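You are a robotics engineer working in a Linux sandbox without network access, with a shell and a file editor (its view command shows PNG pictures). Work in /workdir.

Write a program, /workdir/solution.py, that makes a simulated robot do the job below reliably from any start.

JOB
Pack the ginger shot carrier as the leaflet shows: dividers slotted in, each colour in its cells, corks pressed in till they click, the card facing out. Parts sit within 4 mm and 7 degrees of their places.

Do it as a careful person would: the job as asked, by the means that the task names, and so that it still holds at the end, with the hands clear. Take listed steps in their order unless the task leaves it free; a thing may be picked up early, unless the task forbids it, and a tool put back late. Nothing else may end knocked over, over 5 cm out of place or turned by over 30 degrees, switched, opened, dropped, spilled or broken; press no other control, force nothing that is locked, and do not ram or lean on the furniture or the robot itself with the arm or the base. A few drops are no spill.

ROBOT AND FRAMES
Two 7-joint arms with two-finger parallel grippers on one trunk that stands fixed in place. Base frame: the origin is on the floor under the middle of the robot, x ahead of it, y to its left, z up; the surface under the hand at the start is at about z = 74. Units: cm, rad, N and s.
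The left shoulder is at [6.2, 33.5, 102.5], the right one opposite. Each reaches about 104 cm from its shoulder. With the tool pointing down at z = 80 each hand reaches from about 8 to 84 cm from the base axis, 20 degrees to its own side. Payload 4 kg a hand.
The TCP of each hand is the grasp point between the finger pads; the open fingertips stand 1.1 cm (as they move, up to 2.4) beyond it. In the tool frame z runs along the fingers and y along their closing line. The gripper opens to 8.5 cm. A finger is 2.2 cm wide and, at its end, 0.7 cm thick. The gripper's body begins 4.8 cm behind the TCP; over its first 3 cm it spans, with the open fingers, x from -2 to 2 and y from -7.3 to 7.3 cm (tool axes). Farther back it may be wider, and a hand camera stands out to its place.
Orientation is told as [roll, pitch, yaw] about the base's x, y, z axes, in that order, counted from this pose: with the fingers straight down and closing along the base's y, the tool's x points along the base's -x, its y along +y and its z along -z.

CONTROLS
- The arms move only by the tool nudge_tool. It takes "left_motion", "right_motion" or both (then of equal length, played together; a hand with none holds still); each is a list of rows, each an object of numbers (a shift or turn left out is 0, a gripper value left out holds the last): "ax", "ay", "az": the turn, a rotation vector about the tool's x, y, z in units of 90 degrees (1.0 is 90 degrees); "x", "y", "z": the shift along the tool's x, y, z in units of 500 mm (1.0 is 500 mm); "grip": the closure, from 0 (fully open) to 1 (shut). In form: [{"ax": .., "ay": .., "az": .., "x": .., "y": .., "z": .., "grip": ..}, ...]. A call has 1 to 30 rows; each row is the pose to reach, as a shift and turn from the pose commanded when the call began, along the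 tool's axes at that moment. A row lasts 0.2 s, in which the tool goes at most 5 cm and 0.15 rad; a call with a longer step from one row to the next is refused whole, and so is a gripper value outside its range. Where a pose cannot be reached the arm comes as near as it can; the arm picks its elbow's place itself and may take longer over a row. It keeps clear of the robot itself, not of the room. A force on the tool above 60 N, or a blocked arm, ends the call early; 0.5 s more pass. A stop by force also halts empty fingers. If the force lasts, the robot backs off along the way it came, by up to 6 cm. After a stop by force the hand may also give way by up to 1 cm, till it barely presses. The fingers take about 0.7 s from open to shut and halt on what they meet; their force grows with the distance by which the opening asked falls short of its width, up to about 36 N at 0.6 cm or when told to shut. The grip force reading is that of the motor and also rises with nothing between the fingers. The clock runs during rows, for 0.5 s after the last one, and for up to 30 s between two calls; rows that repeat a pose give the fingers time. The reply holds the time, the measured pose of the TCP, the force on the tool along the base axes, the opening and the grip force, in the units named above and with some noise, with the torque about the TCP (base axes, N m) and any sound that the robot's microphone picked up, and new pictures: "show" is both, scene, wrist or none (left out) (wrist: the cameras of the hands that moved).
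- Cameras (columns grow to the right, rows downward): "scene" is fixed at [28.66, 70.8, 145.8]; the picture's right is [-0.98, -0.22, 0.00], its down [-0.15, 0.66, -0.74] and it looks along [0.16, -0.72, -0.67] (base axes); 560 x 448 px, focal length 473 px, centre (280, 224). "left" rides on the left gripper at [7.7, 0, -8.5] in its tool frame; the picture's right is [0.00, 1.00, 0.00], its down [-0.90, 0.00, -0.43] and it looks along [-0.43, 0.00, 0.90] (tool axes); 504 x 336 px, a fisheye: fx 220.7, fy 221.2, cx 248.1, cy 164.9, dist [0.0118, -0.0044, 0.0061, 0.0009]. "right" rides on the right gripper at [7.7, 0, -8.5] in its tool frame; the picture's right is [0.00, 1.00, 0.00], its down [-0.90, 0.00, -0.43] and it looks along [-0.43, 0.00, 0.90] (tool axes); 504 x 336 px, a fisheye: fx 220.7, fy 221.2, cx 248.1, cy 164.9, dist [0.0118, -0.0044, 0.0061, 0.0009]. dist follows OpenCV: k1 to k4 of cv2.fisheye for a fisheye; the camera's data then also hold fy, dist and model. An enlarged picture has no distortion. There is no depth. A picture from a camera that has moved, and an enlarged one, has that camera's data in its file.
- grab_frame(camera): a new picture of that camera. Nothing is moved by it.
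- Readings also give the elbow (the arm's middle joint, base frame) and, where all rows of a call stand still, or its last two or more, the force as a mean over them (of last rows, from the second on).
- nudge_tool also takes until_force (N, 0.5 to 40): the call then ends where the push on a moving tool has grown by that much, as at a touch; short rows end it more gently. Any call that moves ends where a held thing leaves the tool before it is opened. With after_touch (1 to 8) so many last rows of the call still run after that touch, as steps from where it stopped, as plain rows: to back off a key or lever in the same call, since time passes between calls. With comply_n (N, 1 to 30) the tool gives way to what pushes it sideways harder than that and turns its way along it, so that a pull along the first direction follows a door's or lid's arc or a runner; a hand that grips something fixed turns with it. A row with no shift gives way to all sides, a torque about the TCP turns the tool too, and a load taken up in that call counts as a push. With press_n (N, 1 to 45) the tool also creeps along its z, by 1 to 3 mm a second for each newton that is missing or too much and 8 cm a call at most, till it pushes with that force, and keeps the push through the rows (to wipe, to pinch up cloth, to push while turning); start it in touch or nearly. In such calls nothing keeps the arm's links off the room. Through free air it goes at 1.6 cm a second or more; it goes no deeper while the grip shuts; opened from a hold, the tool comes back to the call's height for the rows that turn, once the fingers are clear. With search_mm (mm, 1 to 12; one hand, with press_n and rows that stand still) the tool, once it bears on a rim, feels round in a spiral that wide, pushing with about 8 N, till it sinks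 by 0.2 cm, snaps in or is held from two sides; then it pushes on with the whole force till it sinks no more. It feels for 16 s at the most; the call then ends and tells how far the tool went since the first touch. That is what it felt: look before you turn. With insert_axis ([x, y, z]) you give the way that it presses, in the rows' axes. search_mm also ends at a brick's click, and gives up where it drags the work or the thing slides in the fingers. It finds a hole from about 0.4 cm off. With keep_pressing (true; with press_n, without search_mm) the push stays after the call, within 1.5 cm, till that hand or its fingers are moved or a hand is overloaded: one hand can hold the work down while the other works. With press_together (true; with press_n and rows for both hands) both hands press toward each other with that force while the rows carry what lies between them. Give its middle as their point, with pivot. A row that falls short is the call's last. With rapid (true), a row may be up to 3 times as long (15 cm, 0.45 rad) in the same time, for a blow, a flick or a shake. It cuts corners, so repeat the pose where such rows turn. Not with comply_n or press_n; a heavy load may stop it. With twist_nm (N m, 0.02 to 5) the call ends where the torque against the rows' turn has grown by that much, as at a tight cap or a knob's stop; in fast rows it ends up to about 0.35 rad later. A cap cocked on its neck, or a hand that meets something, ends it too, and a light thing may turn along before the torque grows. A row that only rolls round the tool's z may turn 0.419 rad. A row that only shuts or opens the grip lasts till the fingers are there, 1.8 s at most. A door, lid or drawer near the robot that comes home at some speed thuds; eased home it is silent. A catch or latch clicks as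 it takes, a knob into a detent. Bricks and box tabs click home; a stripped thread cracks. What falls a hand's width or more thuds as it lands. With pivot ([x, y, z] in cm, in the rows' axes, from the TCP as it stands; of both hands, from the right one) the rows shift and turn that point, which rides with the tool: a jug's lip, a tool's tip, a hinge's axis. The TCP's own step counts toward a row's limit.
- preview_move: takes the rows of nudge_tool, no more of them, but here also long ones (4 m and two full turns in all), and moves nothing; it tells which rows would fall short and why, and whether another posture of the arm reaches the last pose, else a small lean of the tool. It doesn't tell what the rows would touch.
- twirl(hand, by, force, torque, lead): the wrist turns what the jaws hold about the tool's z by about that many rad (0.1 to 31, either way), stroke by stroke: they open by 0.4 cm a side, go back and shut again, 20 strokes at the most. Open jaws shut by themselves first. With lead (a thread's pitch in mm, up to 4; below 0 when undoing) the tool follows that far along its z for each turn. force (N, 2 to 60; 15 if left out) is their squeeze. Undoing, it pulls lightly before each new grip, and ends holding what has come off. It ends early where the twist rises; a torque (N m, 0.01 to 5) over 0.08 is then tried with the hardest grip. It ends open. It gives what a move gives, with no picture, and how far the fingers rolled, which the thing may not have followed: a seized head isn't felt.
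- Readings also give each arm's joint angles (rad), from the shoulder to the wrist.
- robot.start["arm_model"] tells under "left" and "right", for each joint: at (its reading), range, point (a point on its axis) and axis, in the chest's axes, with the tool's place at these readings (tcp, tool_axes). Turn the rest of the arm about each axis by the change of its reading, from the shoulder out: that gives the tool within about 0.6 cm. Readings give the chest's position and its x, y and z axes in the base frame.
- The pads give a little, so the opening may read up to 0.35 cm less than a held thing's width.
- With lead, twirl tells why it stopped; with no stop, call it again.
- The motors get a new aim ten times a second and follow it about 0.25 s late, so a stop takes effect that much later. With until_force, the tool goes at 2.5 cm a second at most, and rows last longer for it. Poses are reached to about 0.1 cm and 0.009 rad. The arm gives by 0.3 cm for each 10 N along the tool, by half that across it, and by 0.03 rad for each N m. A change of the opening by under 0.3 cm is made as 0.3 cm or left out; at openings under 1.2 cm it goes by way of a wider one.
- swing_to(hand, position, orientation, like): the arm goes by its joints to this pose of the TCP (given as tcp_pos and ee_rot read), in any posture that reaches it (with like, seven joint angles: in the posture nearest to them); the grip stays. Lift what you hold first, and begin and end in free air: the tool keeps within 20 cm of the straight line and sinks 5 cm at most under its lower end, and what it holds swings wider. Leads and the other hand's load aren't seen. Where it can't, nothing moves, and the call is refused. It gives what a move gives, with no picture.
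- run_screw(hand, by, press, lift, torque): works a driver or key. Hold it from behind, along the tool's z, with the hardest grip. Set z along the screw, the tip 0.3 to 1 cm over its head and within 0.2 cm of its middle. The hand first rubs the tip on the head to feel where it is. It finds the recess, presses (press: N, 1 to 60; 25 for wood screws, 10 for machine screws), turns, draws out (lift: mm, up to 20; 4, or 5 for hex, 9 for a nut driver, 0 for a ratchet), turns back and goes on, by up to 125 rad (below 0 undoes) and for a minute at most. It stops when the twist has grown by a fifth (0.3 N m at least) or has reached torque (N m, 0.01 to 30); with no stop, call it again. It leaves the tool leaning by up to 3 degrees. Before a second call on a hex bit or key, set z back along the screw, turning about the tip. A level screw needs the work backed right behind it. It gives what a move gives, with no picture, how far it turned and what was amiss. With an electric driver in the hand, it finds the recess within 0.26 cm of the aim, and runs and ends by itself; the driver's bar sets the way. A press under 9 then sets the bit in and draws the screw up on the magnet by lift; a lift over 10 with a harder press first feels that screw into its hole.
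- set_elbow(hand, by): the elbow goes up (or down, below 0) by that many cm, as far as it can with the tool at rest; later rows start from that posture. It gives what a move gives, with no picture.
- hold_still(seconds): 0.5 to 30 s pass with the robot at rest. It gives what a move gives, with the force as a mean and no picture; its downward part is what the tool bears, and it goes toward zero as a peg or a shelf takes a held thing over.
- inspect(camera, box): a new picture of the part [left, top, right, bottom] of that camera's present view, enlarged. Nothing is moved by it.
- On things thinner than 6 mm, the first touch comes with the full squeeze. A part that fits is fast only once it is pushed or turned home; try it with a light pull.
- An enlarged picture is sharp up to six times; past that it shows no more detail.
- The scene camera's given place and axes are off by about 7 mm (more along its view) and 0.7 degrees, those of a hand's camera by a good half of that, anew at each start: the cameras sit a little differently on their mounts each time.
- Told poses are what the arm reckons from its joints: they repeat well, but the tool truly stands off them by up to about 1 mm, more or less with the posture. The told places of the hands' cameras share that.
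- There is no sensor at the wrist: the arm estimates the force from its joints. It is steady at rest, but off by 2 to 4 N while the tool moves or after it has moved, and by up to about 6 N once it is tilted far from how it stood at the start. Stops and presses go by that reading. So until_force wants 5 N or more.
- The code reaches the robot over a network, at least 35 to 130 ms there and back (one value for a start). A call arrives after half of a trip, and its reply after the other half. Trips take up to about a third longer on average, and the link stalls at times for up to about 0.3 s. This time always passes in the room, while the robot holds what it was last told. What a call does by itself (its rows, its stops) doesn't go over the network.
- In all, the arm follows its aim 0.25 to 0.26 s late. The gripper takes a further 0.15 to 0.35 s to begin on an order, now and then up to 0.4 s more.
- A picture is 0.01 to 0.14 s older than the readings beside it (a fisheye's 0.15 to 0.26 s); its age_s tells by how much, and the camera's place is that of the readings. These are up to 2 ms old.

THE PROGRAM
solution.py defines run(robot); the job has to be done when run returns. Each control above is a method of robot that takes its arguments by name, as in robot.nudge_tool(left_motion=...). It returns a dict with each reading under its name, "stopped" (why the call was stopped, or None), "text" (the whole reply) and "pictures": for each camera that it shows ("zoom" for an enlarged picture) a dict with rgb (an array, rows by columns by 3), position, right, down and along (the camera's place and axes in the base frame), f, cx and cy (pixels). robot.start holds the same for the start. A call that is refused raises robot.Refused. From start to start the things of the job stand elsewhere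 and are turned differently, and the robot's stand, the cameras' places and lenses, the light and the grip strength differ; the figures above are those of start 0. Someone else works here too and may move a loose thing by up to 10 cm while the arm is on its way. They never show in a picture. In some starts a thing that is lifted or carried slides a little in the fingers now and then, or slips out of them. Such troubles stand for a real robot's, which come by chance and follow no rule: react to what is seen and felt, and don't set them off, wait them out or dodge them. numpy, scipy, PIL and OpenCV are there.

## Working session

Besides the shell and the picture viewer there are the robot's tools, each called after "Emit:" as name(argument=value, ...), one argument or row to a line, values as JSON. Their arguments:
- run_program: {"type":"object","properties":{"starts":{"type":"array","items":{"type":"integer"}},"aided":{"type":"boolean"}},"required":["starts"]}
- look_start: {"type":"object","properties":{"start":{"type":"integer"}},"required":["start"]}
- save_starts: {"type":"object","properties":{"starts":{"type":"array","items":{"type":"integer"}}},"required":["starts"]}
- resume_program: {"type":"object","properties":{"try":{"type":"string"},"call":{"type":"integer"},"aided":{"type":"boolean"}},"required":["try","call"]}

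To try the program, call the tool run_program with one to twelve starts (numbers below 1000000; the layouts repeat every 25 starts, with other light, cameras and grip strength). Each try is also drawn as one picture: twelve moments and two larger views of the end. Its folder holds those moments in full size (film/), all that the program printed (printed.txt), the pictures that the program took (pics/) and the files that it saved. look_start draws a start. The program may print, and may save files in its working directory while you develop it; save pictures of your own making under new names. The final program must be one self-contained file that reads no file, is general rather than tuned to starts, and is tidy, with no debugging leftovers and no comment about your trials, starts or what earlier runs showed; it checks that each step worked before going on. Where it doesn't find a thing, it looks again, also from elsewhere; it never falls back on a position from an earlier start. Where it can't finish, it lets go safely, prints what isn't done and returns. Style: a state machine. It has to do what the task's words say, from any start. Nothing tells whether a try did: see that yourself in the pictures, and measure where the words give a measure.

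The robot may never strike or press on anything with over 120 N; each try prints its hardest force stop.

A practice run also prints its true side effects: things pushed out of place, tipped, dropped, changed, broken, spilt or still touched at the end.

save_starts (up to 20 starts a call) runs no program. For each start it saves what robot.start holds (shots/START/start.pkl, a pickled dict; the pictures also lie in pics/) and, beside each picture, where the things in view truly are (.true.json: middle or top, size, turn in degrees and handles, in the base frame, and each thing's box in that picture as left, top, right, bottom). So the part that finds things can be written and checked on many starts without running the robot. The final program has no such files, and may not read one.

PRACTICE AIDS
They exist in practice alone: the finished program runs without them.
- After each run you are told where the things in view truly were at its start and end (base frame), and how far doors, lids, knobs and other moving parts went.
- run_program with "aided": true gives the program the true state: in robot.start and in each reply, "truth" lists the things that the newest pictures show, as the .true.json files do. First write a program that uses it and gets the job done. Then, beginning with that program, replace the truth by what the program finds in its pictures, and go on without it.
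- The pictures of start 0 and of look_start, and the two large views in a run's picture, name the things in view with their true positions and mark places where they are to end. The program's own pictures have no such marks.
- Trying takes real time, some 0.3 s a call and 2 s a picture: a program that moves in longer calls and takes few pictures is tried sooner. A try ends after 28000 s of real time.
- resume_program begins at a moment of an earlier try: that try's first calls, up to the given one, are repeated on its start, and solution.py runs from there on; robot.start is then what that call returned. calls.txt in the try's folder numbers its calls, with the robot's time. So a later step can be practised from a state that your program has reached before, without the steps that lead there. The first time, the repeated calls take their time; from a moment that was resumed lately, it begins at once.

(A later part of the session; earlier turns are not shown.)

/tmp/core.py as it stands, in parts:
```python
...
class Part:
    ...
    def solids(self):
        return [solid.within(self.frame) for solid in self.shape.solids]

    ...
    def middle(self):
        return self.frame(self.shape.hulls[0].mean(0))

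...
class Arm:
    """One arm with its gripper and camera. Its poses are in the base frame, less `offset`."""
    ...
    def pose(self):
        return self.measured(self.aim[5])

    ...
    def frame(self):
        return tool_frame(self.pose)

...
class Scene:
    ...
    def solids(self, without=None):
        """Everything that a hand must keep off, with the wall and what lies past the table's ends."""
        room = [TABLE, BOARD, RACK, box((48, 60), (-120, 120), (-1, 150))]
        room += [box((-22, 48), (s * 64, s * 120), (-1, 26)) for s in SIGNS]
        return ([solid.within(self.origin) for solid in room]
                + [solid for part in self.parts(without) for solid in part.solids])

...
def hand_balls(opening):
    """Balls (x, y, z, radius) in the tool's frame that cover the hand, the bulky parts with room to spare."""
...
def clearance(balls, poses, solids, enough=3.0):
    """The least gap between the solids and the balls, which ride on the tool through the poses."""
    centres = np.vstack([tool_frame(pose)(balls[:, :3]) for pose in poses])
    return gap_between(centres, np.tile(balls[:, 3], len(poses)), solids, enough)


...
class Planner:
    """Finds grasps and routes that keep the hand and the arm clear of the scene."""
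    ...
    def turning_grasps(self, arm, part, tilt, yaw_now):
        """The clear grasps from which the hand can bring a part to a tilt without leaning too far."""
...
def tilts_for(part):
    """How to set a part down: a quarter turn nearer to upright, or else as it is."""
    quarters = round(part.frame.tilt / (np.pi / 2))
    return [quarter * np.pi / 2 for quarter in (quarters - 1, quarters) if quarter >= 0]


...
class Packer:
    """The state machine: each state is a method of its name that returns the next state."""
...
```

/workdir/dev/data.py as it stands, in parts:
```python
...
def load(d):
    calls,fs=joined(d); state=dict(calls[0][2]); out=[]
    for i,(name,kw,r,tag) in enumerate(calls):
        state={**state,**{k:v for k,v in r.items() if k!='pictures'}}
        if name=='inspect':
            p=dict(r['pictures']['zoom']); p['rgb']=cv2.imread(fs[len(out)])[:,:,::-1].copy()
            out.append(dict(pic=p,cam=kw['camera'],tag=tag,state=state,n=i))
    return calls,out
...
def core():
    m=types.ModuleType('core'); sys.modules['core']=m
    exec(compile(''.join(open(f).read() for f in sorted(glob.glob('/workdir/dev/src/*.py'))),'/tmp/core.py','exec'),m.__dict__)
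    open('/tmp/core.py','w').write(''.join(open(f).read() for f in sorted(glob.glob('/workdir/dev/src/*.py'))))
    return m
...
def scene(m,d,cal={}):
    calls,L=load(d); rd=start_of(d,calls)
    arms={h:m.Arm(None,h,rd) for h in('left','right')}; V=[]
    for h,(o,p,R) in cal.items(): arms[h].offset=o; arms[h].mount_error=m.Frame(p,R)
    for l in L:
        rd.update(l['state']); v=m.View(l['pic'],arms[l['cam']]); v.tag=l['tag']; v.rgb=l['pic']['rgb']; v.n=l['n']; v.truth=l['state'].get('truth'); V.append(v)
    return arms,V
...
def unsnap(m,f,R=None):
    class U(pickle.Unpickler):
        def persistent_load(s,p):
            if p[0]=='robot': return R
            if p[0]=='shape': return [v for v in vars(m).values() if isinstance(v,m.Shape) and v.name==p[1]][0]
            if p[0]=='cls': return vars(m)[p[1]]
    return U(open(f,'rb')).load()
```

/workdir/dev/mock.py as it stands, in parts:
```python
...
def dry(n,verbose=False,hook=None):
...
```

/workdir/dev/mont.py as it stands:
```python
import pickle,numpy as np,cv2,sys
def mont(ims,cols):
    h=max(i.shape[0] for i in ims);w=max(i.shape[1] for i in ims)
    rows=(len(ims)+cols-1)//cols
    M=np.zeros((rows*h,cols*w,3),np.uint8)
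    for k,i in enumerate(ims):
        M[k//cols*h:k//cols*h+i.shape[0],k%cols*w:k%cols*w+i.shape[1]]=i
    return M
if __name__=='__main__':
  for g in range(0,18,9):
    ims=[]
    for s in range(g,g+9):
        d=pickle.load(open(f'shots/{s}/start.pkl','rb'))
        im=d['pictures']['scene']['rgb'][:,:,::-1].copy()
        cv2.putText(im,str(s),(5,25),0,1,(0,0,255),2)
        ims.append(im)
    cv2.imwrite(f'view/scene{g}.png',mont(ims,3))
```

```bash
cd /workdir/dev; sed -n 12,62p mock.py; mv src /tmp/src_new; cp -r /tmp/src_041 src; timeout 300 ./P mock.py 7 12 2>&1 | grep -E "^(7|12) " | cut -c1-190; rm -rf src; mv /tmp/src_new src; cat why.py
```

```text
        s.ch={h:m.Chain(start['arm_model'][h],chest) for h in('left','right')}
        s.q={h:np.array(start[h+'_joint angles']) for h in s.ch}
        s.f={h:m.tool_frame(np.r_[start[h+'_tcp_pos'],start[h+'_ee_rot']]) for h in s.ch}
    def out(s,h,text='',stopped=None):
        p=m.tool_pose(s.f[h]); s.rd.update({h+'_tcp_pos':p[:3],h+'_ee_rot':p[3:],h+'_joint angles':s.q[h],'clock':s.t,'text':text,'stopped':stopped}); return dict(s.rd)
    def nudge_tool(s,**k):
        h='left' if 'left_motion' in k else 'right'; f0=s.f[h]; s.t+=.5
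        assert len(k[h+'_motion'])<=30
        for r in k[h+'_motion']:
            f=f0@m.Frame(50*np.array([r['x'],r['y'],r['z']]),m.turn(np.pi/2*np.array([r['ax'],r['ay'],r['az']])))
            assert np.linalg.norm(f.p-s.f[h].p)<5 and np.linalg.norm(m.turn_vector(f.R@s.f[h].R.T))<.15
            q=s.ch[h].track(s.q[h],f,0); s.t+=.2
            if q is None: s.short+=1; return s.out(h,'out of reach')
            s.q[h],s.f[h]=q,f
            if 'grip' in r: s.rd[h+'_opening']=(1-r['grip'])*8.5 if r['grip']<1 else s.P.plan.grasp.width
        return s.out(h,'heard: snap')
    def swing_to(s,hand,position,orientation,like):
        f=m.tool_frame(np.r_[position,orientation]); q=np.array(like); f0=s.ch[hand].forward(q)[0]
        for p in m.steps(m.tool_pose(f0,orientation[2]),np.r_[position,orientation]): q=s.ch[hand].track(q,m.tool_frame(p),0)
        s.t+=np.abs(q-s.q[hand]).max()*3; s.swings+=1
        s.q[hand],s.f[hand]=q,f; return s.out(hand)
class V:
    def __init__(s,arm): s.tool=arm.frame
m.Arm.look=lambda s,t,r:V(s)
def dry(n,verbose=False,hook=None):
    st=pickle.load(open(f'shots/{n}/start.pkl','rb')); R=Mock(st); T=truth_parts(m,tab.truth(n))
    rng=np.random.default_rng(n)
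    for t in T: t.match=1
    C=[t for t in T if t.shape is m.CARD][0].frame.p-[14.5,0,0]
    m.find_crate=lambda v,h:m.Part(m.CRATE,m.placed(C)); m.fit=lambda p,*a,**k:replace(p,match=1,points=99)
    def fl(s,v): lp,ly=pickle.load(open('dev/leaflets.pkl','rb')).get(n,([25,3,-.6],0)); s.leaflet=m.Part(m.LEAFLET,m.placed(C+lp,ly)); s.loose=T
    m.Scene.find_leaflet=fl; m.Scene.drop_absent=lambda s,v:None; m.Scene.take_stock=lambda s,v,b=(),likely=():None
    P=R.P=m.Packer(R); log=[]; ch=P.choose; go=P.go
    def choose():
        if hook: hook(P,log)
        t=time.process_time(); r=ch(); dt=time.process_time()-t
        if r is m.State.GRASP:
            p=P.plan; log.append(f"{p.arm.side[0].upper() if p.packs else '('+p.arm.side[0]}{p.part.shape.name[:2]}"+(f"p{p.grasp.pose[4]:.1f}" if abs(p.grasp.pose[4])>.01 else '')+('' if p.packs else ')')+(f"[{dt:.0f}s]" if dt>5 else ''))
            if verbose: print(log[-1],p.part.middle,p.grasp.pose,p.goal.p,p.goal_yaw,p.arm.joints)
        elif P.place: log.append('FAIL '+P.place.shape.name)
        return r
    P.choose=choose
    try: P.run()
    except Exception: print(traceback.format_exc()[-900:])
    print(n,f't{R.t:.0f} short{R.short} swings{R.swings}',' '.join(log),flush=True)
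    return P
m.print=lambda *a:None
if __name__=='__main__':
    for n in sys.argv[1:]: dry(int(n),len(sys.argv)==2)
7 t590 short0 swings2 Lsh Lsh Lha Lgi Lgi Rtu Rtu Lbe Rbe Rco Rco Rco (rcop0.8) (rcop0.8) Rco (rco) (rcop-0.6) Rco FAIL cork FAIL cork FAIL cork
12 t553 short0 swings2 Lsh Lsh Lha Lgi Rgi Rtu Rtu Rbe Lbe Rco Rco Rcop0.3 Rco Rcop0.3 Rco Rca
"""why.py layout : run the mock up to the first failure and count why plans fail there"""
import sys; sys.path.insert(0,'/workdir/dev')
import mock,collections,numpy as np
m=mock.m
def explain(P):
    cnt=collections.Counter(); pl=P.planner; ctx=[]
    tr=m.Chain.track
    def track(s,j,g,margin=.06):
        r=tr(s,j,g,margin)
        if r is None:
            q=tr(s,j,g,-9)
            if q is None: why='far/elbow'
            else: why='lim'+''.join(f"{i}{'-' if q[i]<s.limits[i,0]+margin else '+'}" for i in range(7) if not s.limits[i,0]+margin<q[i]<s.limits[i,1]-margin)
            cnt[' '.join(ctx),why]+=1
        return r
    m.Chain.track=track
    def w(name):
        f=getattr(m.Planner,name)
        def g(s,*a,**k):
            ctx.append(name+(':'+a[0].side[0]+':'+a[1].shape.name[:2]+str(a[1].middle[:2].round()) if name in('packing','setting_down') else ''))
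            r=f(s,*a,**k); bad=r is None or r is False or (isinstance(r,list) and not r)
            cnt[' '.join(ctx),'FAIL' if bad else 'ok']+=1; ctx.pop(); return r
        setattr(m.Planner,name,g)
    for n in ('packing','setting_down','reach','deliver','route','follow','can_turn','turning_grasps'): w(n)
    next((p for p in P.plans_for(P.place) if p),None)
    for k,v in sorted(cnt.items()): print(v,*k)
if __name__=='__main__':
    P=mock.dry(int(sys.argv[1])); print([(p.shape.name[:2],p.middle.round(1).tolist(),round(p.frame.tilt,2),round(p.frame.yaw,2)) for p in P.scene.loose if p.shape is P.place.shape],P.scene.origin.p); explain(P)
```

```bash
cd /workdir/dev; timeout 300 ./P mock.py 7 2>&1 | tail -9 | cut -c1-220;  timeout 300 ./P mock.py 12 2>&1 | grep -E "^\(?[LRlr]co" | cut -c1-220
```

```text
Rco [30.5  -9.3  77.09] [30.5   -9.3   78.638  0.     0.    -3.142] [45.45 11.1  83.6 ] 0.0 [ 0.885  0.852  0.276  0.881 -0.208  1.431 -0.671]
Rco [ 43.6  -30.8   77.09] [ 43.6   -30.8    78.638   0.      0.      0.   ] [50.55  6.   83.6 ] -3.141592653589793 [ 0.637  0.795 -0.454  1.058  0.326  1.353  2.103]
(rcop0.8) [ 72.7  -22.9   74.51] [ 71.465 -22.9    76.682   0.      0.79   -3.142] [ 50.045 -23.81   76.438] -4.18879020478639 [ 0.856  0.756  0.299  1.076 -0.209  1.337 -0.587]
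(rcop0.8) [ 49.    -22.     76.438] [ 48.478 -21.095  77.682   0.      0.79   -4.189] [ 49.   -22.    75.05] -4.18879020478639 [-0.121  0.925  0.102  1.436 -0.641  1.421 -0.529]
Rco [ 49.   -22.    77.14] [ 49.    -22.     78.688   0.      0.     -4.189] [45.45  6.   83.6 ] 0.0 [-0.12   0.906  0.079  1.46  -0.635  1.404 -0.545]
(rco) [ 45.29  -37.482  75.4  ] [ 45.316 -37.294  77.138   0.      0.     -4.852] [ 45.291 -27.93   76.44 ] -4.852015320544236 [ 0.446  0.752 -0.665  1.228  0.452  1.307  2.049]
(rcop-0.6) [ 45.   -30.    76.44] [ 44.892 -30.77   77.884  -0.     -0.59   -4.852] [ 45.   -30.    75.05] -4.852015320544236 [ 0.472  0.524  0.546  2.004 -0.403  0.721 -1.388]
Rco [ 45.   -30.    77.14] [ 45.    -30.     78.688   0.      0.     -4.974] [50.55  0.9  83.6 ] -3.141592653589793 [ 1.052  1.087  0.78   1.605  0.133  1.221 -2.192]
7 t613 short0 swings2 Lsh Lsh Lha Lgi Lgi Rtu Rtu Lbe Rbe Rco Rco Rco (rcop0.8) (rcop0.8) Rco (rco) (rcop-0.6) Rco FAIL cork FAIL cork FAIL cork
Rco [35.5  -8.1  77.09] [35.5   -8.1   78.638  0.     0.    -1.833] [50.55  1.1  83.6 ] -3.141592653589793 [-0.203  0.129  0.224  1.611 -0.029  1.405  2.   ]
Rco [ 37.2  -17.    77.09] [ 37.2   -17.     78.638   0.      0.     -3.142] [45.45  1.1  83.6 ] 0.0 [ 0.753  0.673  0.194  1.221 -0.127  1.259 -0.562]
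Rcop0.3 [ 30.4  -23.6   77.09] [ 30.914 -23.6    78.561   0.      0.3     0.   ] [50.55 -4.   83.6 ] -3.141592653589793 [ 0.402  0.647 -0.546  1.369  0.34   1.218  2.167]
Rco [ 66.2  -34.6   77.09] [ 66.2   -34.6    78.638   0.      0.     -3.142] [45.45 -4.   83.6 ] 4.440892098500626e-16 [ 0.714  0.606  0.242  1.35  -0.146  1.203 -0.461]
Rcop0.3 [ 33.9  -36.8   77.09] [ 34.414 -36.8    78.561   0.      0.3    -6.283] [50.55 -9.1  83.6 ] -3.141592653589793 [ 0.327  0.565 -0.492  1.493  0.28   1.153  2.273]
```

```bash
cd /workdir/dev; timeout 300 ./P why.py 7 2>&1 | cut -c1-200; python3 -c "
import pickle;d=pickle.load(open('/workdir/dev/leaflets.pkl','rb'));print(sorted(d));print(d.get(7))"; for r in /workdir/runs/*start7 /workdir/runs/*start[123]07; do echo $r; grep "== choose" $r/log.txt | grep -E "cork\[ ?6[89]" | cut -c1-200; done
```

```text
7 t613 short0 swings2 Lsh Lsh Lha Lgi Lgi Rtu Rtu Lbe Rbe Rco Rco Rco (rcop0.8) (rcop0.8) Rco (rco) (rcop-0.6) Rco FAIL cork FAIL cork FAIL cork
[('co', [69.5, -13.0, 75.4], np.float64(1.57), np.float64(-0.02))] [48.  6. 75.]
2 setting_down:l:co[ 69. -13.] FAIL
2 setting_down:l:co[ 69. -13.] turning_grasps FAIL
2 setting_down:r:co[ 69. -13.] FAIL
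2 setting_down:r:co[ 69. -13.] turning_grasps FAIL
[0, 1, 2, 3, 4, 5, 6, 7, 8, 9, 10, 11, 12, 13, 14, 15, 18, 19, 20, 21, 22, 23, 24]
(array([22.64110413,  1.21292528, -0.62759227]), np.float64(-0.14568576411187117))
/workdir/runs/004_start7
/workdir/runs/025_start7
/workdir/runs/029_start7
/workdir/runs/030_start7
== choose->GRASP #464 t744 cpu0.8 [13] right cork[ 68.72 -12.96  75.34] T90.0 m0.80 grasp[ 69.32 -12.97  77.08   0.    -0.    -0.01] o4.4 packs=False goal[ 46.92 -13.96  76.37] T1.57 yaw-0.01
/workdir/runs/032_start7
/workdir/runs/035_start7
/workdir/runs/037_start207
== choose->GRASP #418 t701 cpu0.6 [13] right cork[ 68.65 -12.87  75.34] T90.3 m0.82 grasp[ 69.25 -12.88  77.07   0.    -0.    -0.02] o4.4 packs=False goal[ 46.92 -13.86  76.35] T1.57 yaw-0.02
/workdir/runs/040_start307
== choose->GRASP #440 t749 cpu1.6 [13] right cork[ 68.67 -12.96  75.27] T90.2 m0.86 grasp[ 69.27 -12.96  77.01   0.     0.    -0.01] o4.4 packs=False goal[ 46.9  -13.94  76.34] T1.57 yaw-0.01grep: /workdir/runs/004_start7/log.txt: No such file or directory
```

```bash
cd /workdir/dev; cat > /tmp/l7.py <<'E'
from data import *
m=core()
for f in ('030_start7/snap464','037_start207/snap418','040_start307/snap440'):
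    try: P=unsnap(m,f'/workdir/runs/{f}.pkl')
    except Exception as e: print(f,e); continue
    L=P.scene.leaflet; print(f,L.frame.p-P.scene.origin.p,L.frame.yaw,L.match)
    part=[p for p in P.scene.loose if abs(p.middle[0]-69)<1.5 and abs(p.middle[1]+13)<1.5][0]
    arm=P.arms[1]; sol=P.planner.solids(arm,part)
    for tilt in m.tilts_for(part):
        G=P.planner.turning_grasps(arm,part,tilt,0)
        print('  tilt',round(tilt,2),len(G),[(g.pose[3:].round(2).tolist(),g.opening,round(float(m.clearance(m.hand_balls(g.opening),[g.pose],L.solids)),2)) for g in G[:6]])
E
./P /tmp/l7.py; cd /workdir; python3 - <<'E'
import cv2,glob
print(glob.glob('shots/7/pics/*'))
E
```

```text
030_start7/snap464 [25.775  0.97  -0.598] -0.1626853876298496 0.9400898458195732
['shots/7/pics/000_scene.png', 'shots/7/pics/000_left.json', 'shots/7/pics/000_left.png', 'shots/7/pics/000_scene.json', 'shots/7/pics/000_scene.true.json', 'shots/7/pics/000_right.true.json', 'shots/7/pics/000_right.png', 'shots/7/pics/000_left.true.json', 'shots/7/pics/000_right.json']Traceback (most recent call last):
  File "/tmp/l7.py", line 10, in <module>
    G=P.planner.turning_grasps(arm,part,tilt,0)
  File "/tmp/core.py", line 1408, in turning_grasps
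    for grasp in self.clear_grasps(arm, part, grasps, yaw_now)]
                 ~~~~~~~~~~~~~~~~~^^^^^^^^^^^^^^^^^^^^^^^^^^^^
  File "/tmp/core.py", line 1288, in clear_grasps
    if not arm.chain.may_reach(tool) or -tool.R[2, 2] < np.cos(STEEPEST + 0.01):
           ~~~~~~~~~~~~~~~~~~~^^^^^^
  File "/tmp/core.py", line 324, in may_reach
    return np.linalg.norm(tool(self.wrist) - self.points[1]) < self.span
                               ^^^^^^^^^^
AttributeError: 'Chain' object has no attribute 'wrist'
```

```bash
cd /workdir/dev; sed -i "s/'030_start7\/snap464',//" /tmp/l7.py; ./P /tmp/l7.py; cat > /tmp/l12.py <<'E'
import mock,numpy as np
m=mock.m
go=m.Packer.go; mv=m.Arm.move; lw=m.Planner.low_way
def g(s,arm,pose,*a,**k):
    q=arm.joints; aim=arm.aim.copy(); r=go(s,arm,pose,*a,**k)
    if not r and s.hold: print('GO FAILED',aim,q,'->',pose,arm.aim)
    return r
m.Packer.go=g
def l(s,arm,*a):
    r=lw(s,arm,*a); print('low',arm.aim,arm.joints,len(r),s.margin); return r
m.Planner.low_way=l
P=mock.dry(12)
print(P.arms[1].chain.limits.T)
E
./P /tmp/l12.py 2>&1 | grep -A3 -B2 -E "GO FAILED|^\[\[" | cut -c1-250
```

```text
037_start207/snap418 [25.781  0.961 -0.632] -0.16419595715932567 0.9008751144675218
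low [ 66.2   -34.6    78.638   0.      0.     -3.142] [ 0.082  0.947  0.225  1.227 -0.218  0.991  0.172] 2 0.18
low [ 34.414 -36.8    78.561   0.      0.3    -0.   ] [-0.369  0.662 -0.371  2.079  0.34   0.772  2.895] 0 0.18
GO FAILED [ 34.414 -36.8    78.561   0.      0.3    -0.   ] [-0.369  0.662 -0.371  2.079  0.34   0.772  2.895] -> [50.036 -9.1   90.361  0.     0.3   -3.142] [ 34.414 -36.8    78.561   0.      0.3    -0.   ]
 state.name.lower())()
  File "/tmp/core.py", line 2014, in follow_crate
    self.scene.follow_crate(self.look_round(self.scene.crate.middle, 19, 34))
--

12 t504 short0 swings2 Lsh Lsh Lha Lgi Rgi Rtu Rtu Rbe Lbe Rco Rco Rcop0.3 Rco Rcop0.3
[[-3.054 -2.199 -3.054  0.035 -3.054 -2.042 -3.054]
 [ 3.054  2.199  3.054  2.531  3.054  2.042  3.054]]Traceback (most recent call last):
  File "/tmp/l7.py", line 10, in <module>
    G=P.planner.turning_grasps(arm,part,tilt,0)
  File "/tmp/core.py", line 1408, in turning_grasps
    for grasp in self.clear_grasps(arm, part, grasps, yaw_now)]
                 ~~~~~~~~~~~~~~~~~^^^^^^^^^^^^^^^^^^^^^^^^^^^^
  File "/tmp/core.py", line 1288, in clear_grasps
    if not arm.chain.may_reach(tool) or -tool.R[2, 2] < np.cos(STEEPEST + 0.01):
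           ~~~~~~~~~~~~~~~~~~~^^^^^^
  File "/tmp/core.py", line 324, in may_reach
    return np.linalg.norm(tool(self.wrist) - self.points[1]) < self.span
                               ^^^^^^^^^^
AttributeError: 'Chain' object has no attribute 'wrist'
```

```bash
cd /workdir; cat dev/src/*.py | cmp - solution.py && echo same; cp solution.py /tmp/solution_047.py; rm -rf /tmp/src_047; cp -r dev/src /tmp/src_047
```

```text
same
```

Emit:
run_program(
  starts=[2012,2013,2014,2015,2016,2017,2018,2019,2020,2021,2022,2023],
  aided=false,
)

```text
start 2012: the program ran to its end; ended at 833 s after 538 calls; force stops 0; side effects: none; picture: runs/047_start2012/film.png
truly, at the start (base frame, cm): short divider middle [53.0, 29.0, 78.1], turned -90.0 degrees; short divider middle [53.0, 15.0, 78.1], turned -90.0 degrees; handle divider middle [62.0, 22.0, 81.2], turned -90.0 degrees; ginger shot bottle middle [56.2, -27.6, 79.6], turned 6.0 degrees; ginger shot bottle middle [48.9, 20.0, 79.6], turned -156.0 degrees; turmeric shot bottle middle [49.5, -29.9, 79.6], turned -105.0 degrees; turmeric shot bottle middle [30.8, -17.2, 79.6], turned 128.0 degrees; beetroot shot bottle middle [46.0, 26.2, 79.6], turned -15.0 degrees; beetroot shot bottle middle [41.7, -32.1, 79.6], turned 171.0 degrees; label card middle [62.5, -4.0, 77.6], turned -90.0 degrees; cork stopper middle [35.5, -8.1, 76.3], turned -60.0 degrees; cork stopper middle [37.2, -17.0, 76.3], turned -157.0 degrees; cork stopper middle [30.4, -23.6, 76.3], turned 0.0 degrees; cork stopper middle [33.9, -36.8, 76.3], turned 117.0 degrees; cork stopper middle [66.2, -34.6, 76.3], turned 128.0 degrees; cork stopper middle [48.8, -44.0, 76.3], turned -114.0 degrees
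truly, at the end (base frame, cm): short divider middle [48.1, -1.4, 78.7], turned 180.0 degrees; short divider middle [48.1, -6.5, 78.7], turned 0.0 degrees; handle divider middle [48.1, -4.0, 81.8], turned -90.0 degrees; ginger shot bottle middle [45.7, 1.1, 80.2], turned 96.0 degrees; ginger shot bottle middle [50.7, 1.2, 80.2], turned 24.0 degrees; turmeric shot bottle middle [45.6, -3.9, 80.2], turned 74.0 degrees; turmeric shot bottle middle [50.6, -4.0, 80.2], turned -49.0 degrees; beetroot shot bottle middle [45.6, -9.0, 80.2], turned -105.0 degrees; beetroot shot bottle middle [50.6, -9.0, 80.2], turned -10.0 degrees; label card middle [42.2, -4.0, 79.6], turned -90.0 degrees; cork stopper middle [50.7, 1.2, 84.9], turned -133.0 degrees; cork stopper middle [45.7, 1.1, 84.9], turned 24.0 degrees; cork stopper middle [50.6, -4.0, 84.9], turned -180.0 degrees; cork stopper middle [50.6, -9.0, 84.9], turned -52.0 degrees; cork stopper middle [45.6, -3.9, 84.9], turned -51.0 degrees; cork stopper middle [45.6, -9.0, 84.9], turned -165.0 degrees
The carrier is packed.

start 2013: the program ran to its end; ended at 965 s after 607 calls; force stops 0; side effects: none; picture: runs/047_start2013/film.png
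truly, at the start (base frame, cm): short divider middle [58.0, 29.0, 78.1], turned -90.0 degrees; short divider middle [58.0, 15.0, 78.1], turned -90.0 degrees; handle divider middle [67.0, 22.0, 81.2], turned -90.0 degrees; ginger shot bottle middle [41.0, 4.6, 79.6], turned -86.0 degrees; ginger shot bottle middle [62.5, 14.7, 79.6], turned -56.0 degrees; turmeric shot bottle middle [59.0, -43.1, 79.6], turned 80.0 degrees; turmeric shot bottle middle [45.3, -33.2, 79.6], turned 12.0 degrees; beetroot shot bottle middle [43.4, -17.2, 79.6], turned 96.0 degrees; beetroot shot bottle middle [45.4, -42.5, 79.6], turned 117.0 degrees; label card middle [67.5, -4.0, 77.6], turned -90.0 degrees; cork stopper middle [51.6, -33.5, 76.3], turned -18.0 degrees; cork stopper middle [56.4, -28.3, 76.3], turned 13.0 degrees; cork stopper middle [76.5, -32.7, 75.3], turned 117.0 degrees; cork stopper middle [54.1, -22.8, 76.3], turned 9.0 degrees; cork stopper middle [57.1, -33.6, 76.3], turned 88.0 degrees; cork stopper middle [71.0, -26.4, 76.3], turned -61.0 degrees
truly, at the end (base frame, cm): short divider middle [53.1, -1.4, 78.7], turned 180.0 degrees; short divider middle [53.1, -6.5, 78.7], turned 0.0 degrees; handle divider middle [53.1, -3.9, 81.8], turned -90.0 degrees; ginger shot bottle middle [55.7, 1.1, 80.2], turned 94.0 degrees; ginger shot bottle middle [50.6, 1.3, 80.2], turned 124.0 degrees; turmeric shot bottle middle [50.7, -3.9, 80.2], turned -100.0 degrees; turmeric shot bottle middle [55.7, -3.9, 80.2], turned -78.0 degrees; beetroot shot bottle middle [55.6, -9.1, 80.2], turned -84.0 degrees; beetroot shot bottle middle [50.6, -9.0, 80.2], turned -63.0 degrees; label card middle [47.2, -3.8, 79.6], turned -90.0 degrees; cork stopper middle [50.7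, -3.9, 84.9], turned 162.0 degrees; cork stopper middle [50.6, 1.3, 84.9], turned -122.0 degrees; cork stopper middle [50.6, -9.0, 84.9], turned -25.0 degrees; cork stopper middle [55.7, 1.1, 84.9], turned -171.0 degrees; cork stopper middle [55.6, -9.1, 84.9], turned 52.0 degrees; cork stopper middle [55.7, -3.9, 84.9], turned 121.0 degrees
The cork slipped out of the fingers.
The carrier is packed.

start 2014: the program ran to its end; ended at 778 s after 496 calls; force stops 0; side effects: none; picture: runs/047_start2014/film.png
truly, at the start (base frame, cm): short divider middle [58.0, 34.0, 78.1], turned -90.0 degrees; short divider middle [58.0, 20.0, 78.1], turned -90.0 degrees; handle divider middle [67.0, 27.0, 81.2], turned -90.0 degrees; ginger shot bottle middle [49.1, -20.5, 79.6], turned 142.0 degrees; ginger shot bottle middle [46.5, 24.6, 79.6], turned 89.0 degrees; turmeric shot bottle middle [57.3, -24.5, 79.6], turned -58.0 degrees; turmeric shot bottle middle [39.7, -31.1, 79.6], turned 4.0 degrees; beetroot shot bottle middle [48.1, 18.4, 79.6], turned 179.0 degrees; beetroot shot bottle middle [36.1, -24.4, 79.6], turned -144.0 degrees; label card middle [67.5, 1.0, 77.6], turned -90.0 degrees; cork stopper middle [50.8, -28.7, 76.3], turned -79.0 degrees; cork stopper middle [37.8, -6.9, 76.3], turned 147.0 degrees; cork stopper middle [40.8, -14.5, 76.3], turned 142.0 degrees; cork stopper middle [65.2, -46.7, 75.3], turned 24.0 degrees; cork stopper middle [59.0, -38.6, 76.3], turned -153.0 degrees; cork stopper middle [46.8, -36.4, 76.3], turned -161.0 degrees
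truly, at the end (base frame, cm): short divider middle [53.1, 3.6, 78.7], turned -180.0 degrees; short divider middle [53.1, -1.5, 78.7], turned 0.0 degrees; handle divider middle [53.1, 1.0, 81.8], turned -90.0 degrees; ginger shot bottle middle [55.6, 6.3, 80.2], turned 52.0 degrees; ginger shot bottle middle [50.7, 6.1, 80.2], turned -1.0 degrees; turmeric shot bottle middle [55.6, 1.2, 80.2], turned -148.0 degrees; turmeric shot bottle middle [50.6, 1.1, 80.2], turned -176.0 degrees; beetroot shot bottle middle [55.7, -4.0, 80.2], turned -91.0 degrees; beetroot shot bottle middle [50.5, -3.9, 80.2], turned -55.0 degrees; label card middle [47.1, 1.0, 79.6], turned -90.0 degrees; cork stopper middle [55.6, 1.2, 84.9], turned 102.0 degrees; cork stopper middle [55.6, 6.3, 84.9], turned -32.0 degrees; cork stopper middle [50.7, 6.1, 84.9], turned -35.0 degrees; cork stopper middle [50.5, -3.9, 84.9], turned -54.0 degrees; cork stopper middle [55.7, -4.0, 84.9], turned 27.0 degrees; cork stopper middle [50.6, 1.1, 84.9], turned 20.0 degrees
The carrier is packed.

start 2015: the program ran to its end; ended at 883 s after 541 calls; force stops 0; side effects: none; picture: runs/047_start2015/film.png
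truly, at the start (base frame, cm): short divider middle [48.0, 34.0, 78.1], turned -90.0 degrees; short divider middle [48.0, 20.0, 78.1], turned -90.0 degrees; handle divider middle [57.0, 27.0, 81.2], turned -90.0 degrees; ginger shot bottle middle [47.6, -23.4, 79.6], turned -136.0 degrees; ginger shot bottle middle [41.1, 18.5, 79.6], turned -100.0 degrees; turmeric shot bottle middle [34.3, -34.7, 79.6], turned -71.0 degrees; turmeric shot bottle middle [33.9, -26.6, 79.6], turned -145.0 degrees; beetroot shot bottle middle [36.6, 32.5, 79.6], turned 147.0 degrees; beetroot shot bottle middle [25.6, -27.3, 79.6], turned -153.0 degrees; label card middle [57.5, 1.0, 77.6], turned -90.0 degrees; cork stopper middle [29.4, -10.7, 76.3], turned 67.0 degrees; cork stopper middle [52.0, -36.0, 76.3], turned -136.0 degrees; cork stopper middle [31.4, -2.1, 76.3], turned -35.0 degrees; cork stopper middle [69.0, -28.6, 75.3], turned -170.0 degrees; cork stopper middle [42.2, -45.3, 75.3], turned 164.0 degrees; cork stopper middle [61.9, -35.1, 76.3], turned 63.0 degrees
truly, at the end (base frame, cm): short divider middle [43.1, 3.6, 78.7], turned 180.0 degrees; short divider middle [43.1, -1.5, 78.7], turned 0.0 degrees; handle divider middle [43.0, 1.1, 81.8], turned -90.0 degrees; ginger shot bottle middle [40.7, 6.1, 80.2], turned -47.0 degrees; ginger shot bottle middle [45.7, 6.3, 80.2], turned 80.0 degrees; turmeric shot bottle middle [40.6, 1.2, 80.2], turned 109.0 degrees; turmeric shot bottle middle [45.6, 1.1, 80.2], turned 50.0 degrees; beetroot shot bottle middle [45.7, -3.9, 80.2], turned -124.0 degrees; beetroot shot bottle middle [40.8, -3.9, 80.2], turned -33.0 degrees; label card middle [37.1, 1.2, 79.6], turned -90.0 degrees; cork stopper middle [40.7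, 6.1, 84.9], turned -113.0 degrees; cork stopper middle [45.6, 1.1, 84.9], turned 52.0 degrees; cork stopper middle [45.7, 6.3, 84.9], turned 146.0 degrees; cork stopper middle [45.7, -3.9, 84.9], turned -134.0 degrees; cork stopper middle [40.8, -3.9, 84.9], turned -165.0 degrees; cork stopper middle [40.6, 1.2, 84.9], turned -118.0 degrees
The carrier is packed.

start 2016: the program ran to its end; ended at 806 s after 512 calls; force stops 0; side effects: none; picture: runs/047_start2016/film.png
truly, at the start (base frame, cm): short divider middle [48.0, 29.0, 78.1], turned -90.0 degrees; short divider middle [48.0, 15.0, 78.1], turned -90.0 degrees; handle divider middle [57.0, 22.0, 81.2], turned -90.0 degrees; ginger shot bottle middle [48.0, -25.9, 79.6], turned 132.0 degrees; ginger shot bottle middle [61.3, 17.5, 79.6], turned -155.0 degrees; turmeric shot bottle middle [34.2, -42.8, 79.6], turned 12.0 degrees; turmeric shot bottle middle [27.7, -23.1, 79.6], turned -141.0 degrees; beetroot shot bottle middle [32.7, 20.1, 79.6], turned -73.0 degrees; beetroot shot bottle middle [44.6, -39.6, 79.6], turned 143.0 degrees; label card middle [57.5, -4.0, 77.6], turned -90.0 degrees; cork stopper middle [39.4, 11.5, 76.3], turned 40.0 degrees; cork stopper middle [33.8, -3.3, 76.3], turned 12.0 degrees; cork stopper middle [26.8, -16.1, 76.3], turned -57.0 degrees; cork stopper middle [35.5, -19.5, 76.3], turned 110.0 degrees; cork stopper middle [39.9, -27.4, 76.3], turned -106.0 degrees; cork stopper middle [67.9, -35.0, 75.3], turned 68.0 degrees
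truly, at the end (base frame, cm): short divider middle [43.1, -1.4, 78.7], turned 0.0 degrees; short divider middle [43.1, -6.5, 78.7], turned 0.0 degrees; handle divider middle [43.1, -4.0, 81.8], turned -90.0 degrees; ginger shot bottle middle [45.6, 1.2, 80.2], turned 38.0 degrees; ginger shot bottle middle [40.7, 1.2, 80.2], turned 115.0 degrees; turmeric shot bottle middle [40.8, -3.8, 80.2], turned -168.0 degrees; turmeric shot bottle middle [45.6, -3.9, 80.2], turned 129.0 degrees; beetroot shot bottle middle [45.7, -9.0, 80.2], turned 17.0 degrees; beetroot shot bottle middle [40.5, -9.0, 80.2], turned -127.0 degrees; label card middle [37.1, -4.0, 79.6], turned -90.0 degrees; cork stopper middle [40.7, 1.2, 84.9], turned -51.0 degrees; cork stopper middle [45.6, 1.2, 84.9], turned -167.0 degrees; cork stopper middle [40.8, -3.8, 84.9], turned 124.0 degrees; cork stopper middle [45.6, -3.9, 84.9], turned 24.0 degrees; cork stopper middle [45.7, -9.0, 84.9], turned 76.0 degrees; cork stopper middle [40.5, -9.0, 84.9], turned -61.0 degrees
The carrier is packed.

start 2017: the program ran to its end; ended at 707 s after 443 calls; force stops 0; side effects: none; picture: runs/047_start2017/film.png
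truly, at the start (base frame, cm): short divider middle [53.0, 39.0, 78.1], turned -90.0 degrees; short divider middle [53.0, 25.0, 78.1], turned -90.0 degrees; handle divider middle [62.0, 32.0, 81.2], turned -90.0 degrees; ginger shot bottle middle [34.4, 2.5, 79.6], turned -33.0 degrees; ginger shot bottle middle [66.3, 34.5, 79.6], turned -174.0 degrees; turmeric shot bottle middle [55.6, -31.3, 79.6], turned 68.0 degrees; turmeric shot bottle middle [40.9, -15.3, 79.6], turned -87.0 degrees; beetroot shot bottle middle [36.1, -4.3, 79.6], turned -67.0 degrees; beetroot shot bottle middle [34.8, -23.4, 79.6], turned 162.0 degrees; label card middle [62.5, 6.0, 77.6], turned -90.0 degrees; cork stopper middle [49.2, -16.8, 76.3], turned -107.0 degrees; cork stopper middle [54.4, -21.6, 76.3], turned -38.0 degrees; cork stopper middle [64.2, -36.3, 75.3], turned 48.0 degrees; cork stopper middle [47.7, -32.5, 76.3], turned 5.0 degrees; cork stopper middle [39.4, -29.8, 76.3], turned -146.0 degrees; cork stopper middle [49.4, -22.2, 76.3], turned 104.0 degrees
truly, at the end (base frame, cm): short divider middle [48.0, 8.7, 78.7], turned 180.0 degrees; short divider middle [48.1, 3.6, 78.7], turned 0.0 degrees; handle divider middle [48.1, 6.1, 81.8], turned -90.0 degrees; ginger shot bottle middle [50.6, 11.3, 80.2], turned 147.0 degrees; ginger shot bottle middle [45.6, 11.1, 80.2], turned 6.0 degrees; turmeric shot bottle middle [45.5, 6.1, 80.2], turned -111.0 degrees; turmeric shot bottle middle [50.6, 6.1, 80.2], turned -177.0 degrees; beetroot shot bottle middle [50.6, 1.0, 80.2], turned 113.0 degrees; beetroot shot bottle middle [45.5, 1.2, 80.2], turned -18.0 degrees; label card middle [42.1, 6.0, 79.6], turned -90.0 degrees; cork stopper middle [50.6, 11.3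, 84.9], turned 118.0 degrees; cork stopper middle [50.6, 6.1, 84.9], turned 142.0 degrees; cork stopper middle [45.5, 1.2, 84.9], turned 138.0 degrees; cork stopper middle [50.6, 1.0, 84.9], turned -177.0 degrees; cork stopper middle [45.5, 6.1, 84.9], turned 33.0 degrees; cork stopper middle [45.6, 11.1, 84.9], turned -77.0 degrees
The carrier is packed.

start 2018: the program ran to its end; ended at 797 s after 522 calls; force stops 0; side effects: none; picture: runs/047_start2018/film.png
truly, at the start (base frame, cm): short divider middle [58.0, 34.0, 78.1], turned -90.0 degrees; short divider middle [58.0, 20.0, 78.1], turned -90.0 degrees; handle divider middle [67.0, 27.0, 81.2], turned -90.0 degrees; ginger shot bottle middle [42.1, -9.0, 79.6], turned 75.0 degrees; ginger shot bottle middle [46.2, 29.5, 79.6], turned -70.0 degrees; turmeric shot bottle middle [56.7, -39.0, 79.6], turned 162.0 degrees; turmeric shot bottle middle [61.9, -30.8, 79.6], turned -172.0 degrees; beetroot shot bottle middle [62.9, 40.5, 79.6], turned 134.0 degrees; beetroot shot bottle middle [65.0, -46.3, 75.9], turned 0.0 degrees; label card middle [67.5, 1.0, 77.6], turned -90.0 degrees; cork stopper middle [42.1, -33.0, 76.3], turned 128.0 degrees; cork stopper middle [67.5, -17.3, 76.7], turned 90.0 degrees; cork stopper middle [71.7, -17.6, 76.3], turned 90.0 degrees; cork stopper middle [50.1, -29.3, 76.3], turned 176.0 degrees; cork stopper middle [48.6, -21.6, 76.3], turned -68.0 degrees; cork stopper middle [60.5, -22.9, 76.3], turned 62.0 degrees
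truly, at the end (base frame, cm): short divider middle [53.1, 3.6, 78.7], turned -180.0 degrees; short divider middle [53.1, -1.5, 78.7], turned -180.0 degrees; handle divider middle [53.1, 1.0, 81.8], turned -90.0 degrees; ginger shot bottle middle [55.6, 6.2, 80.2], turned -15.0 degrees; ginger shot bottle middle [50.7, 6.2, 80.2], turned -160.0 degrees; turmeric shot bottle middle [50.6, 1.1, 80.2], turned -18.0 degrees; turmeric shot bottle middle [55.5, 1.2, 80.2], turned 98.0 degrees; beetroot shot bottle middle [55.6, -3.8, 80.2], turned -137.0 degrees; beetroot shot bottle middle [50.5, -3.9, 80.2], turned 145.0 degrees; label card middle [47.1, 1.1, 79.6], turned -90.0 degrees; cork stopper middle [50.5, -3.9, 84.9], turned -51.0 degrees; cork stopper middle [50.7, 6.2, 84.9], turned -90.0 degrees; cork stopper middle [50.6, 1.1, 84.9], turned -91.0 degrees; cork stopper middle [55.6, -3.8, 84.9], turned -3.0 degrees; cork stopper middle [55.6, 6.2, 84.9], turned 112.0 degrees; cork stopper middle [55.5, 1.2, 84.9], turned -114.0 degrees
The carrier is packed.

start 2019: the program ran to its end; ended at 878 s after 548 calls; force stops 0; side effects: none; picture: runs/047_start2019/film.png
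truly, at the start (base frame, cm): short divider middle [48.0, 24.0, 78.1], turned -90.0 degrees; short divider middle [48.0, 10.0, 78.1], turned -90.0 degrees; handle divider middle [57.0, 17.0, 81.2], turned -90.0 degrees; ginger shot bottle middle [26.6, -5.1, 79.6], turned 146.0 degrees; ginger shot bottle middle [28.4, 26.3, 79.6], turned -62.0 degrees; turmeric shot bottle middle [51.1, -55.6, 75.9], turned -1.0 degrees; turmeric shot bottle middle [41.2, -33.0, 79.6], turned 112.0 degrees; beetroot shot bottle middle [43.7, 26.7, 79.6], turned -176.0 degrees; beetroot shot bottle middle [32.9, -23.9, 79.6], turned 20.0 degrees; label card middle [57.5, -9.0, 77.6], turned -90.0 degrees; cork stopper middle [50.5, -33.0, 76.3], turned 14.0 degrees; cork stopper middle [28.6, -29.9, 76.3], turned 125.0 degrees; cork stopper middle [61.1, -48.9, 76.3], turned -91.0 degrees; cork stopper middle [34.1, -40.6, 76.3], turned -65.0 degrees; cork stopper middle [40.5, -41.0, 76.3], turned 118.0 degrees; cork stopper middle [45.7, -49.2, 76.3], turned 119.0 degrees
truly, at the end (base frame, cm): short divider middle [43.1, -6.4, 78.7], turned -180.0 degrees; short divider middle [43.1, -11.5, 78.7], turned 0.0 degrees; handle divider middle [43.0, -8.9, 81.8], turned -90.0 degrees; ginger shot bottle middle [45.7, -3.7, 80.2], turned -34.0 degrees; ginger shot bottle middle [40.6, -3.7, 80.2], turned -152.0 degrees; turmeric shot bottle middle [40.7, -9.0, 80.2], turned -61.0 degrees; turmeric shot bottle middle [45.6, -8.9, 80.2], turned 22.0 degrees; beetroot shot bottle middle [40.7, -14.1, 80.2], turned 94.0 degrees; beetroot shot bottle middle [45.8, -14.0, 80.2], turned -71.0 degrees; label card middle [37.1, -8.9, 79.6], turned -90.0 degrees; cork stopper middle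 [45.7, -3.7, 84.9], turned -76.0 degrees; cork stopper middle [40.6, -3.7, 84.9], turned -52.0 degrees; cork stopper middle [40.7, -14.1, 84.9], turned 103.0 degrees; cork stopper middle [40.7, -9.0, 84.9], turned -22.0 degrees; cork stopper middle [45.6, -8.9, 84.9], turned -76.0 degrees; cork stopper middle [45.8, -14.0, 84.9], turned -76.0 degrees
The short divider slipped out of the fingers.
The carrier is packed.

start 2020: the program ran to its end; ended at 925 s after 573 calls; force stops 0; side effects: none; picture: runs/047_start2020/film.png
truly, at the start (base frame, cm): short divider middle [48.0, 34.0, 78.1], turned -90.0 degrees; short divider middle [48.0, 20.0, 78.1], turned -90.0 degrees; handle divider middle [57.0, 27.0, 81.2], turned -90.0 degrees; ginger shot bottle middle [31.5, 4.4, 79.6], turned 24.0 degrees; ginger shot bottle middle [29.0, 22.1, 79.6], turned 124.0 degrees; turmeric shot bottle middle [38.0, -24.4, 79.6], turned -97.0 degrees; turmeric shot bottle middle [25.9, -24.6, 79.6], turned 105.0 degrees; beetroot shot bottle middle [52.1, 40.0, 79.6], turned 111.0 degrees; beetroot shot bottle middle [68.4, -32.6, 75.9], turned 92.0 degrees; label card middle [57.5, 1.0, 77.6], turned -90.0 degrees; cork stopper middle [51.8, -22.3, 76.3], turned -103.0 degrees; cork stopper middle [46.2, -19.3, 76.3], turned 175.0 degrees; cork stopper middle [33.3, -13.5, 76.3], turned -4.0 degrees; cork stopper middle [44.9, -33.2, 76.3], turned 13.0 degrees; cork stopper middle [35.2, -31.4, 76.3], turned 64.0 degrees; cork stopper middle [54.1, -41.3, 75.3], turned 7.0 degrees
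truly, at the end (base frame, cm): short divider middle [43.1, 3.7, 78.7], turned -180.0 degrees; short divider middle [43.1, -1.5, 78.7], turned 0.0 degrees; handle divider middle [43.1, 1.1, 81.8], turned -90.0 degrees; ginger shot bottle middle [45.6, 6.2, 80.2], turned -156.0 degrees; ginger shot bottle middle [40.5, 6.1, 80.2], turned -56.0 degrees; turmeric shot bottle middle [45.6, 1.0, 80.2], turned 173.0 degrees; turmeric shot bottle middle [40.6, 1.1, 80.2], turned -72.0 degrees; beetroot shot bottle middle [45.6, -4.0, 80.2], turned -159.0 degrees; beetroot shot bottle middle [40.6, -4.0, 80.2], turned 118.0 degrees; label card middle [37.2, 1.1, 79.6], turned -90.0 degrees; cork stopper middle [45.6, 1.0, 84.9], turned 78.0 degrees; cork stopper middle [40.5, 6.1, 84.9], turned -2.0 degrees; cork stopper middle [45.6, 6.2, 84.9], turned -95.0 degrees; cork stopper middle [45.6, -4.0, 84.9], turned -167.0 degrees; cork stopper middle [40.6, 1.1, 84.9], turned -116.0 degrees; cork stopper middle [40.6, -4.0, 84.9], turned 98.0 degrees
The carrier is packed.

start 2021: the program ran to its end; ended at 804 s after 503 calls; force stops 0; side effects: none; picture: runs/047_start2021/film.png
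truly, at the start (base frame, cm): short divider middle [58.0, 29.0, 78.1], turned -90.0 degrees; short divider middle [58.0, 15.0, 78.1], turned -90.0 degrees; handle divider middle [67.0, 22.0, 81.2], turned -90.0 degrees; ginger shot bottle middle [36.8, -24.7, 79.6], turned 61.0 degrees; ginger shot bottle middle [35.5, 28.1, 79.6], turned -151.0 degrees; turmeric shot bottle middle [37.9, -12.1, 79.6], turned -177.0 degrees; turmeric shot bottle middle [36.5, -1.2, 79.6], turned -83.0 degrees; beetroot shot bottle middle [50.5, 21.6, 79.6], turned 17.0 degrees; beetroot shot bottle middle [58.2, -31.6, 79.6], turned 92.0 degrees; label card middle [67.5, -4.0, 77.6], turned -90.0 degrees; cork stopper middle [42.9, -29.7, 76.3], turned 156.0 degrees; cork stopper middle [73.4, -37.2, 75.2], turned 151.0 degrees; cork stopper middle [59.6, -39.5, 76.3], turned -55.0 degrees; cork stopper middle [50.5, -33.9, 76.3], turned -177.0 degrees; cork stopper middle [57.2, -24.9, 76.3], turned -106.0 degrees; cork stopper middle [42.6, -43.9, 76.3], turned -137.0 degrees
truly, at the end (base frame, cm): short divider middle [53.1, -1.4, 78.7], turned -180.0 degrees; short divider middle [53.1, -6.5, 78.7], turned 0.0 degrees; handle divider middle [53.1, -4.0, 81.8], turned -90.0 degrees; ginger shot bottle middle [55.6, 1.3, 80.2], turned -29.0 degrees; ginger shot bottle middle [50.5, 1.1, 80.2], turned 119.0 degrees; turmeric shot bottle middle [50.6, -3.9, 80.2], turned -87.0 degrees; turmeric shot bottle middle [55.6, -3.8, 80.2], turned 97.0 degrees; beetroot shot bottle middle [50.5, -9.0, 80.2], turned -72.0 degrees; beetroot shot bottle middle [55.6, -9.0, 80.2], turned -88.0 degrees; label card middle [47.2, -4.1, 79.6], turned -90.0 degrees; cork stopper middle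 [50.5, 1.1, 84.9], turned -25.0 degrees; cork stopper middle [50.5, -9.0, 84.9], turned -14.0 degrees; cork stopper middle [50.6, -3.9, 84.9], turned 126.0 degrees; cork stopper middle [55.6, -3.8, 84.9], turned -16.0 degrees; cork stopper middle [55.6, 1.3, 84.9], turned 164.0 degrees; cork stopper middle [55.6, -9.0, 84.9], turned 43.0 degrees
The carrier is packed.

start 2022: the program ran to its end; ended at 861 s after 530 calls; force stops 0; side effects: none; picture: runs/047_start2022/film.png
truly, at the start (base frame, cm): short divider middle [58.0, 34.0, 78.1], turned -90.0 degrees; short divider middle [58.0, 20.0, 78.1], turned -90.0 degrees; handle divider middle [67.0, 27.0, 81.2], turned -90.0 degrees; ginger shot bottle middle [62.0, -18.1, 79.6], turned 104.0 degrees; ginger shot bottle middle [49.0, 21.4, 79.6], turned -56.0 degrees; turmeric shot bottle middle [38.4, -25.0, 79.6], turned -129.0 degrees; turmeric shot bottle middle [52.0, -25.1, 79.6], turned -5.0 degrees; beetroot shot bottle middle [35.2, 12.3, 79.6], turned -33.0 degrees; beetroot shot bottle middle [45.6, -39.8, 79.6], turned -157.0 degrees; label card middle [67.5, 1.0, 77.6], turned -90.0 degrees; cork stopper middle [46.4, -26.4, 76.3], turned 176.0 degrees; cork stopper middle [73.5, -22.2, 75.2], turned 75.0 degrees; cork stopper middle [38.9, -13.8, 76.3], turned -29.0 degrees; cork stopper middle [61.4, -28.6, 76.3], turned -50.0 degrees; cork stopper middle [62.0, -39.4, 76.3], turned 82.0 degrees; cork stopper middle [71.1, -37.8, 76.3], turned -29.0 degrees
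truly, at the end (base frame, cm): short divider middle [53.2, 3.7, 78.7], turned -180.0 degrees; short divider middle [53.1, -1.4, 78.7], turned 0.0 degrees; handle divider middle [53.1, 1.1, 81.8], turned -90.0 degrees; ginger shot bottle middle [50.8, 6.2, 80.2], turned -166.0 degrees; ginger shot bottle middle [55.7, 6.2, 80.2], turned 123.0 degrees; turmeric shot bottle middle [50.7, 1.1, 80.2], turned 51.0 degrees; turmeric shot bottle middle [55.7, 1.1, 80.2], turned 179.0 degrees; beetroot shot bottle middle [55.5, -3.8, 80.2], turned 57.0 degrees; beetroot shot bottle middle [50.7, -4.0, 80.2], turned -70.0 degrees; label card middle [47.2, 1.0, 79.6], turned -90.0 degrees; cork stopper middle [50.8, 6.2, 84.9], turned -1.0 degrees; cork stopper middle [50.7, -4.0, 84.9], turned -116.0 degrees; cork stopper middle [55.7, 6.2, 84.9], turned 155.0 degrees; cork stopper middle [55.7, 1.1, 84.9], turned 128.0 degrees; cork stopper middle [50.7, 1.1, 84.9], turned -103.0 degrees; cork stopper middle [55.5, -3.8, 84.9], turned 166.0 degrees
The short divider slipped out of the fingers.
The carrier is packed.

start 2023: the program ran to its end; ended at 1054 s after 659 calls; force stops 0; side effects: none; picture: runs/047_start2023/film.png
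truly, at the start (base frame, cm): short divider middle [53.0, 39.0, 78.1], turned -90.0 degrees; short divider middle [53.0, 25.0, 78.1], turned -90.0 degrees; handle divider middle [62.0, 32.0, 81.2], turned -90.0 degrees; ginger shot bottle middle [31.4, -30.8, 79.6], turned 162.0 degrees; ginger shot bottle middle [37.2, 29.5, 79.6], turned 22.0 degrees; turmeric shot bottle middle [38.1, -33.7, 79.6], turned -18.0 degrees; turmeric shot bottle middle [30.2, 11.9, 79.6], turned 88.0 degrees; beetroot shot bottle middle [36.6, 3.3, 79.6], turned 7.0 degrees; beetroot shot bottle middle [51.1, -33.2, 79.6], turned -42.0 degrees; label card middle [62.5, 6.0, 77.6], turned -90.0 degrees; cork stopper middle [37.9, -8.4, 76.3], turned -161.0 degrees; cork stopper middle [65.6, -26.7, 76.4], turned 134.0 degrees; cork stopper middle [47.6, -15.4, 76.3], turned -123.0 degrees; cork stopper middle [34.1, -23.6, 76.3], turned 99.0 degrees; cork stopper middle [54.3, -22.2, 76.3], turned 109.0 degrees; cork stopper middle [73.0, -34.0, 75.3], turned -91.0 degrees
truly, at the end (base frame, cm): short divider middle [48.1, 8.6, 78.7], turned -180.0 degrees; short divider middle [48.1, 3.5, 78.7], turned 0.0 degrees; handle divider middle [48.1, 6.1, 81.8], turned -90.0 degrees; ginger shot bottle middle [45.6, 11.2, 80.2], turned -108.0 degrees; ginger shot bottle middle [50.8, 11.3, 80.2], turned -158.0 degrees; turmeric shot bottle middle [45.7, 6.2, 80.2], turned 72.0 degrees; turmeric shot bottle middle [50.7, 6.2, 80.2], turned 178.0 degrees; beetroot shot bottle middle [50.7, 1.2, 80.2], turned -173.0 degrees; beetroot shot bottle middle [45.7, 1.1, 80.2], turned 138.0 degrees; label card middle [42.2, 6.0, 79.6], turned -90.0 degrees; cork stopper middle [50.8, 11.3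, 84.9], turned 20.0 degrees; cork stopper middle [50.7, 1.2, 84.9], turned -39.0 degrees; cork stopper middle [45.6, 11.2, 84.9], turned 56.0 degrees; cork stopper middle [45.7, 6.2, 84.9], turned -79.0 degrees; cork stopper middle [50.7, 6.2, 84.9], turned -72.0 degrees; cork stopper middle [45.7, 1.1, 84.9], turned 155.0 degrees
The carrier is packed.
```

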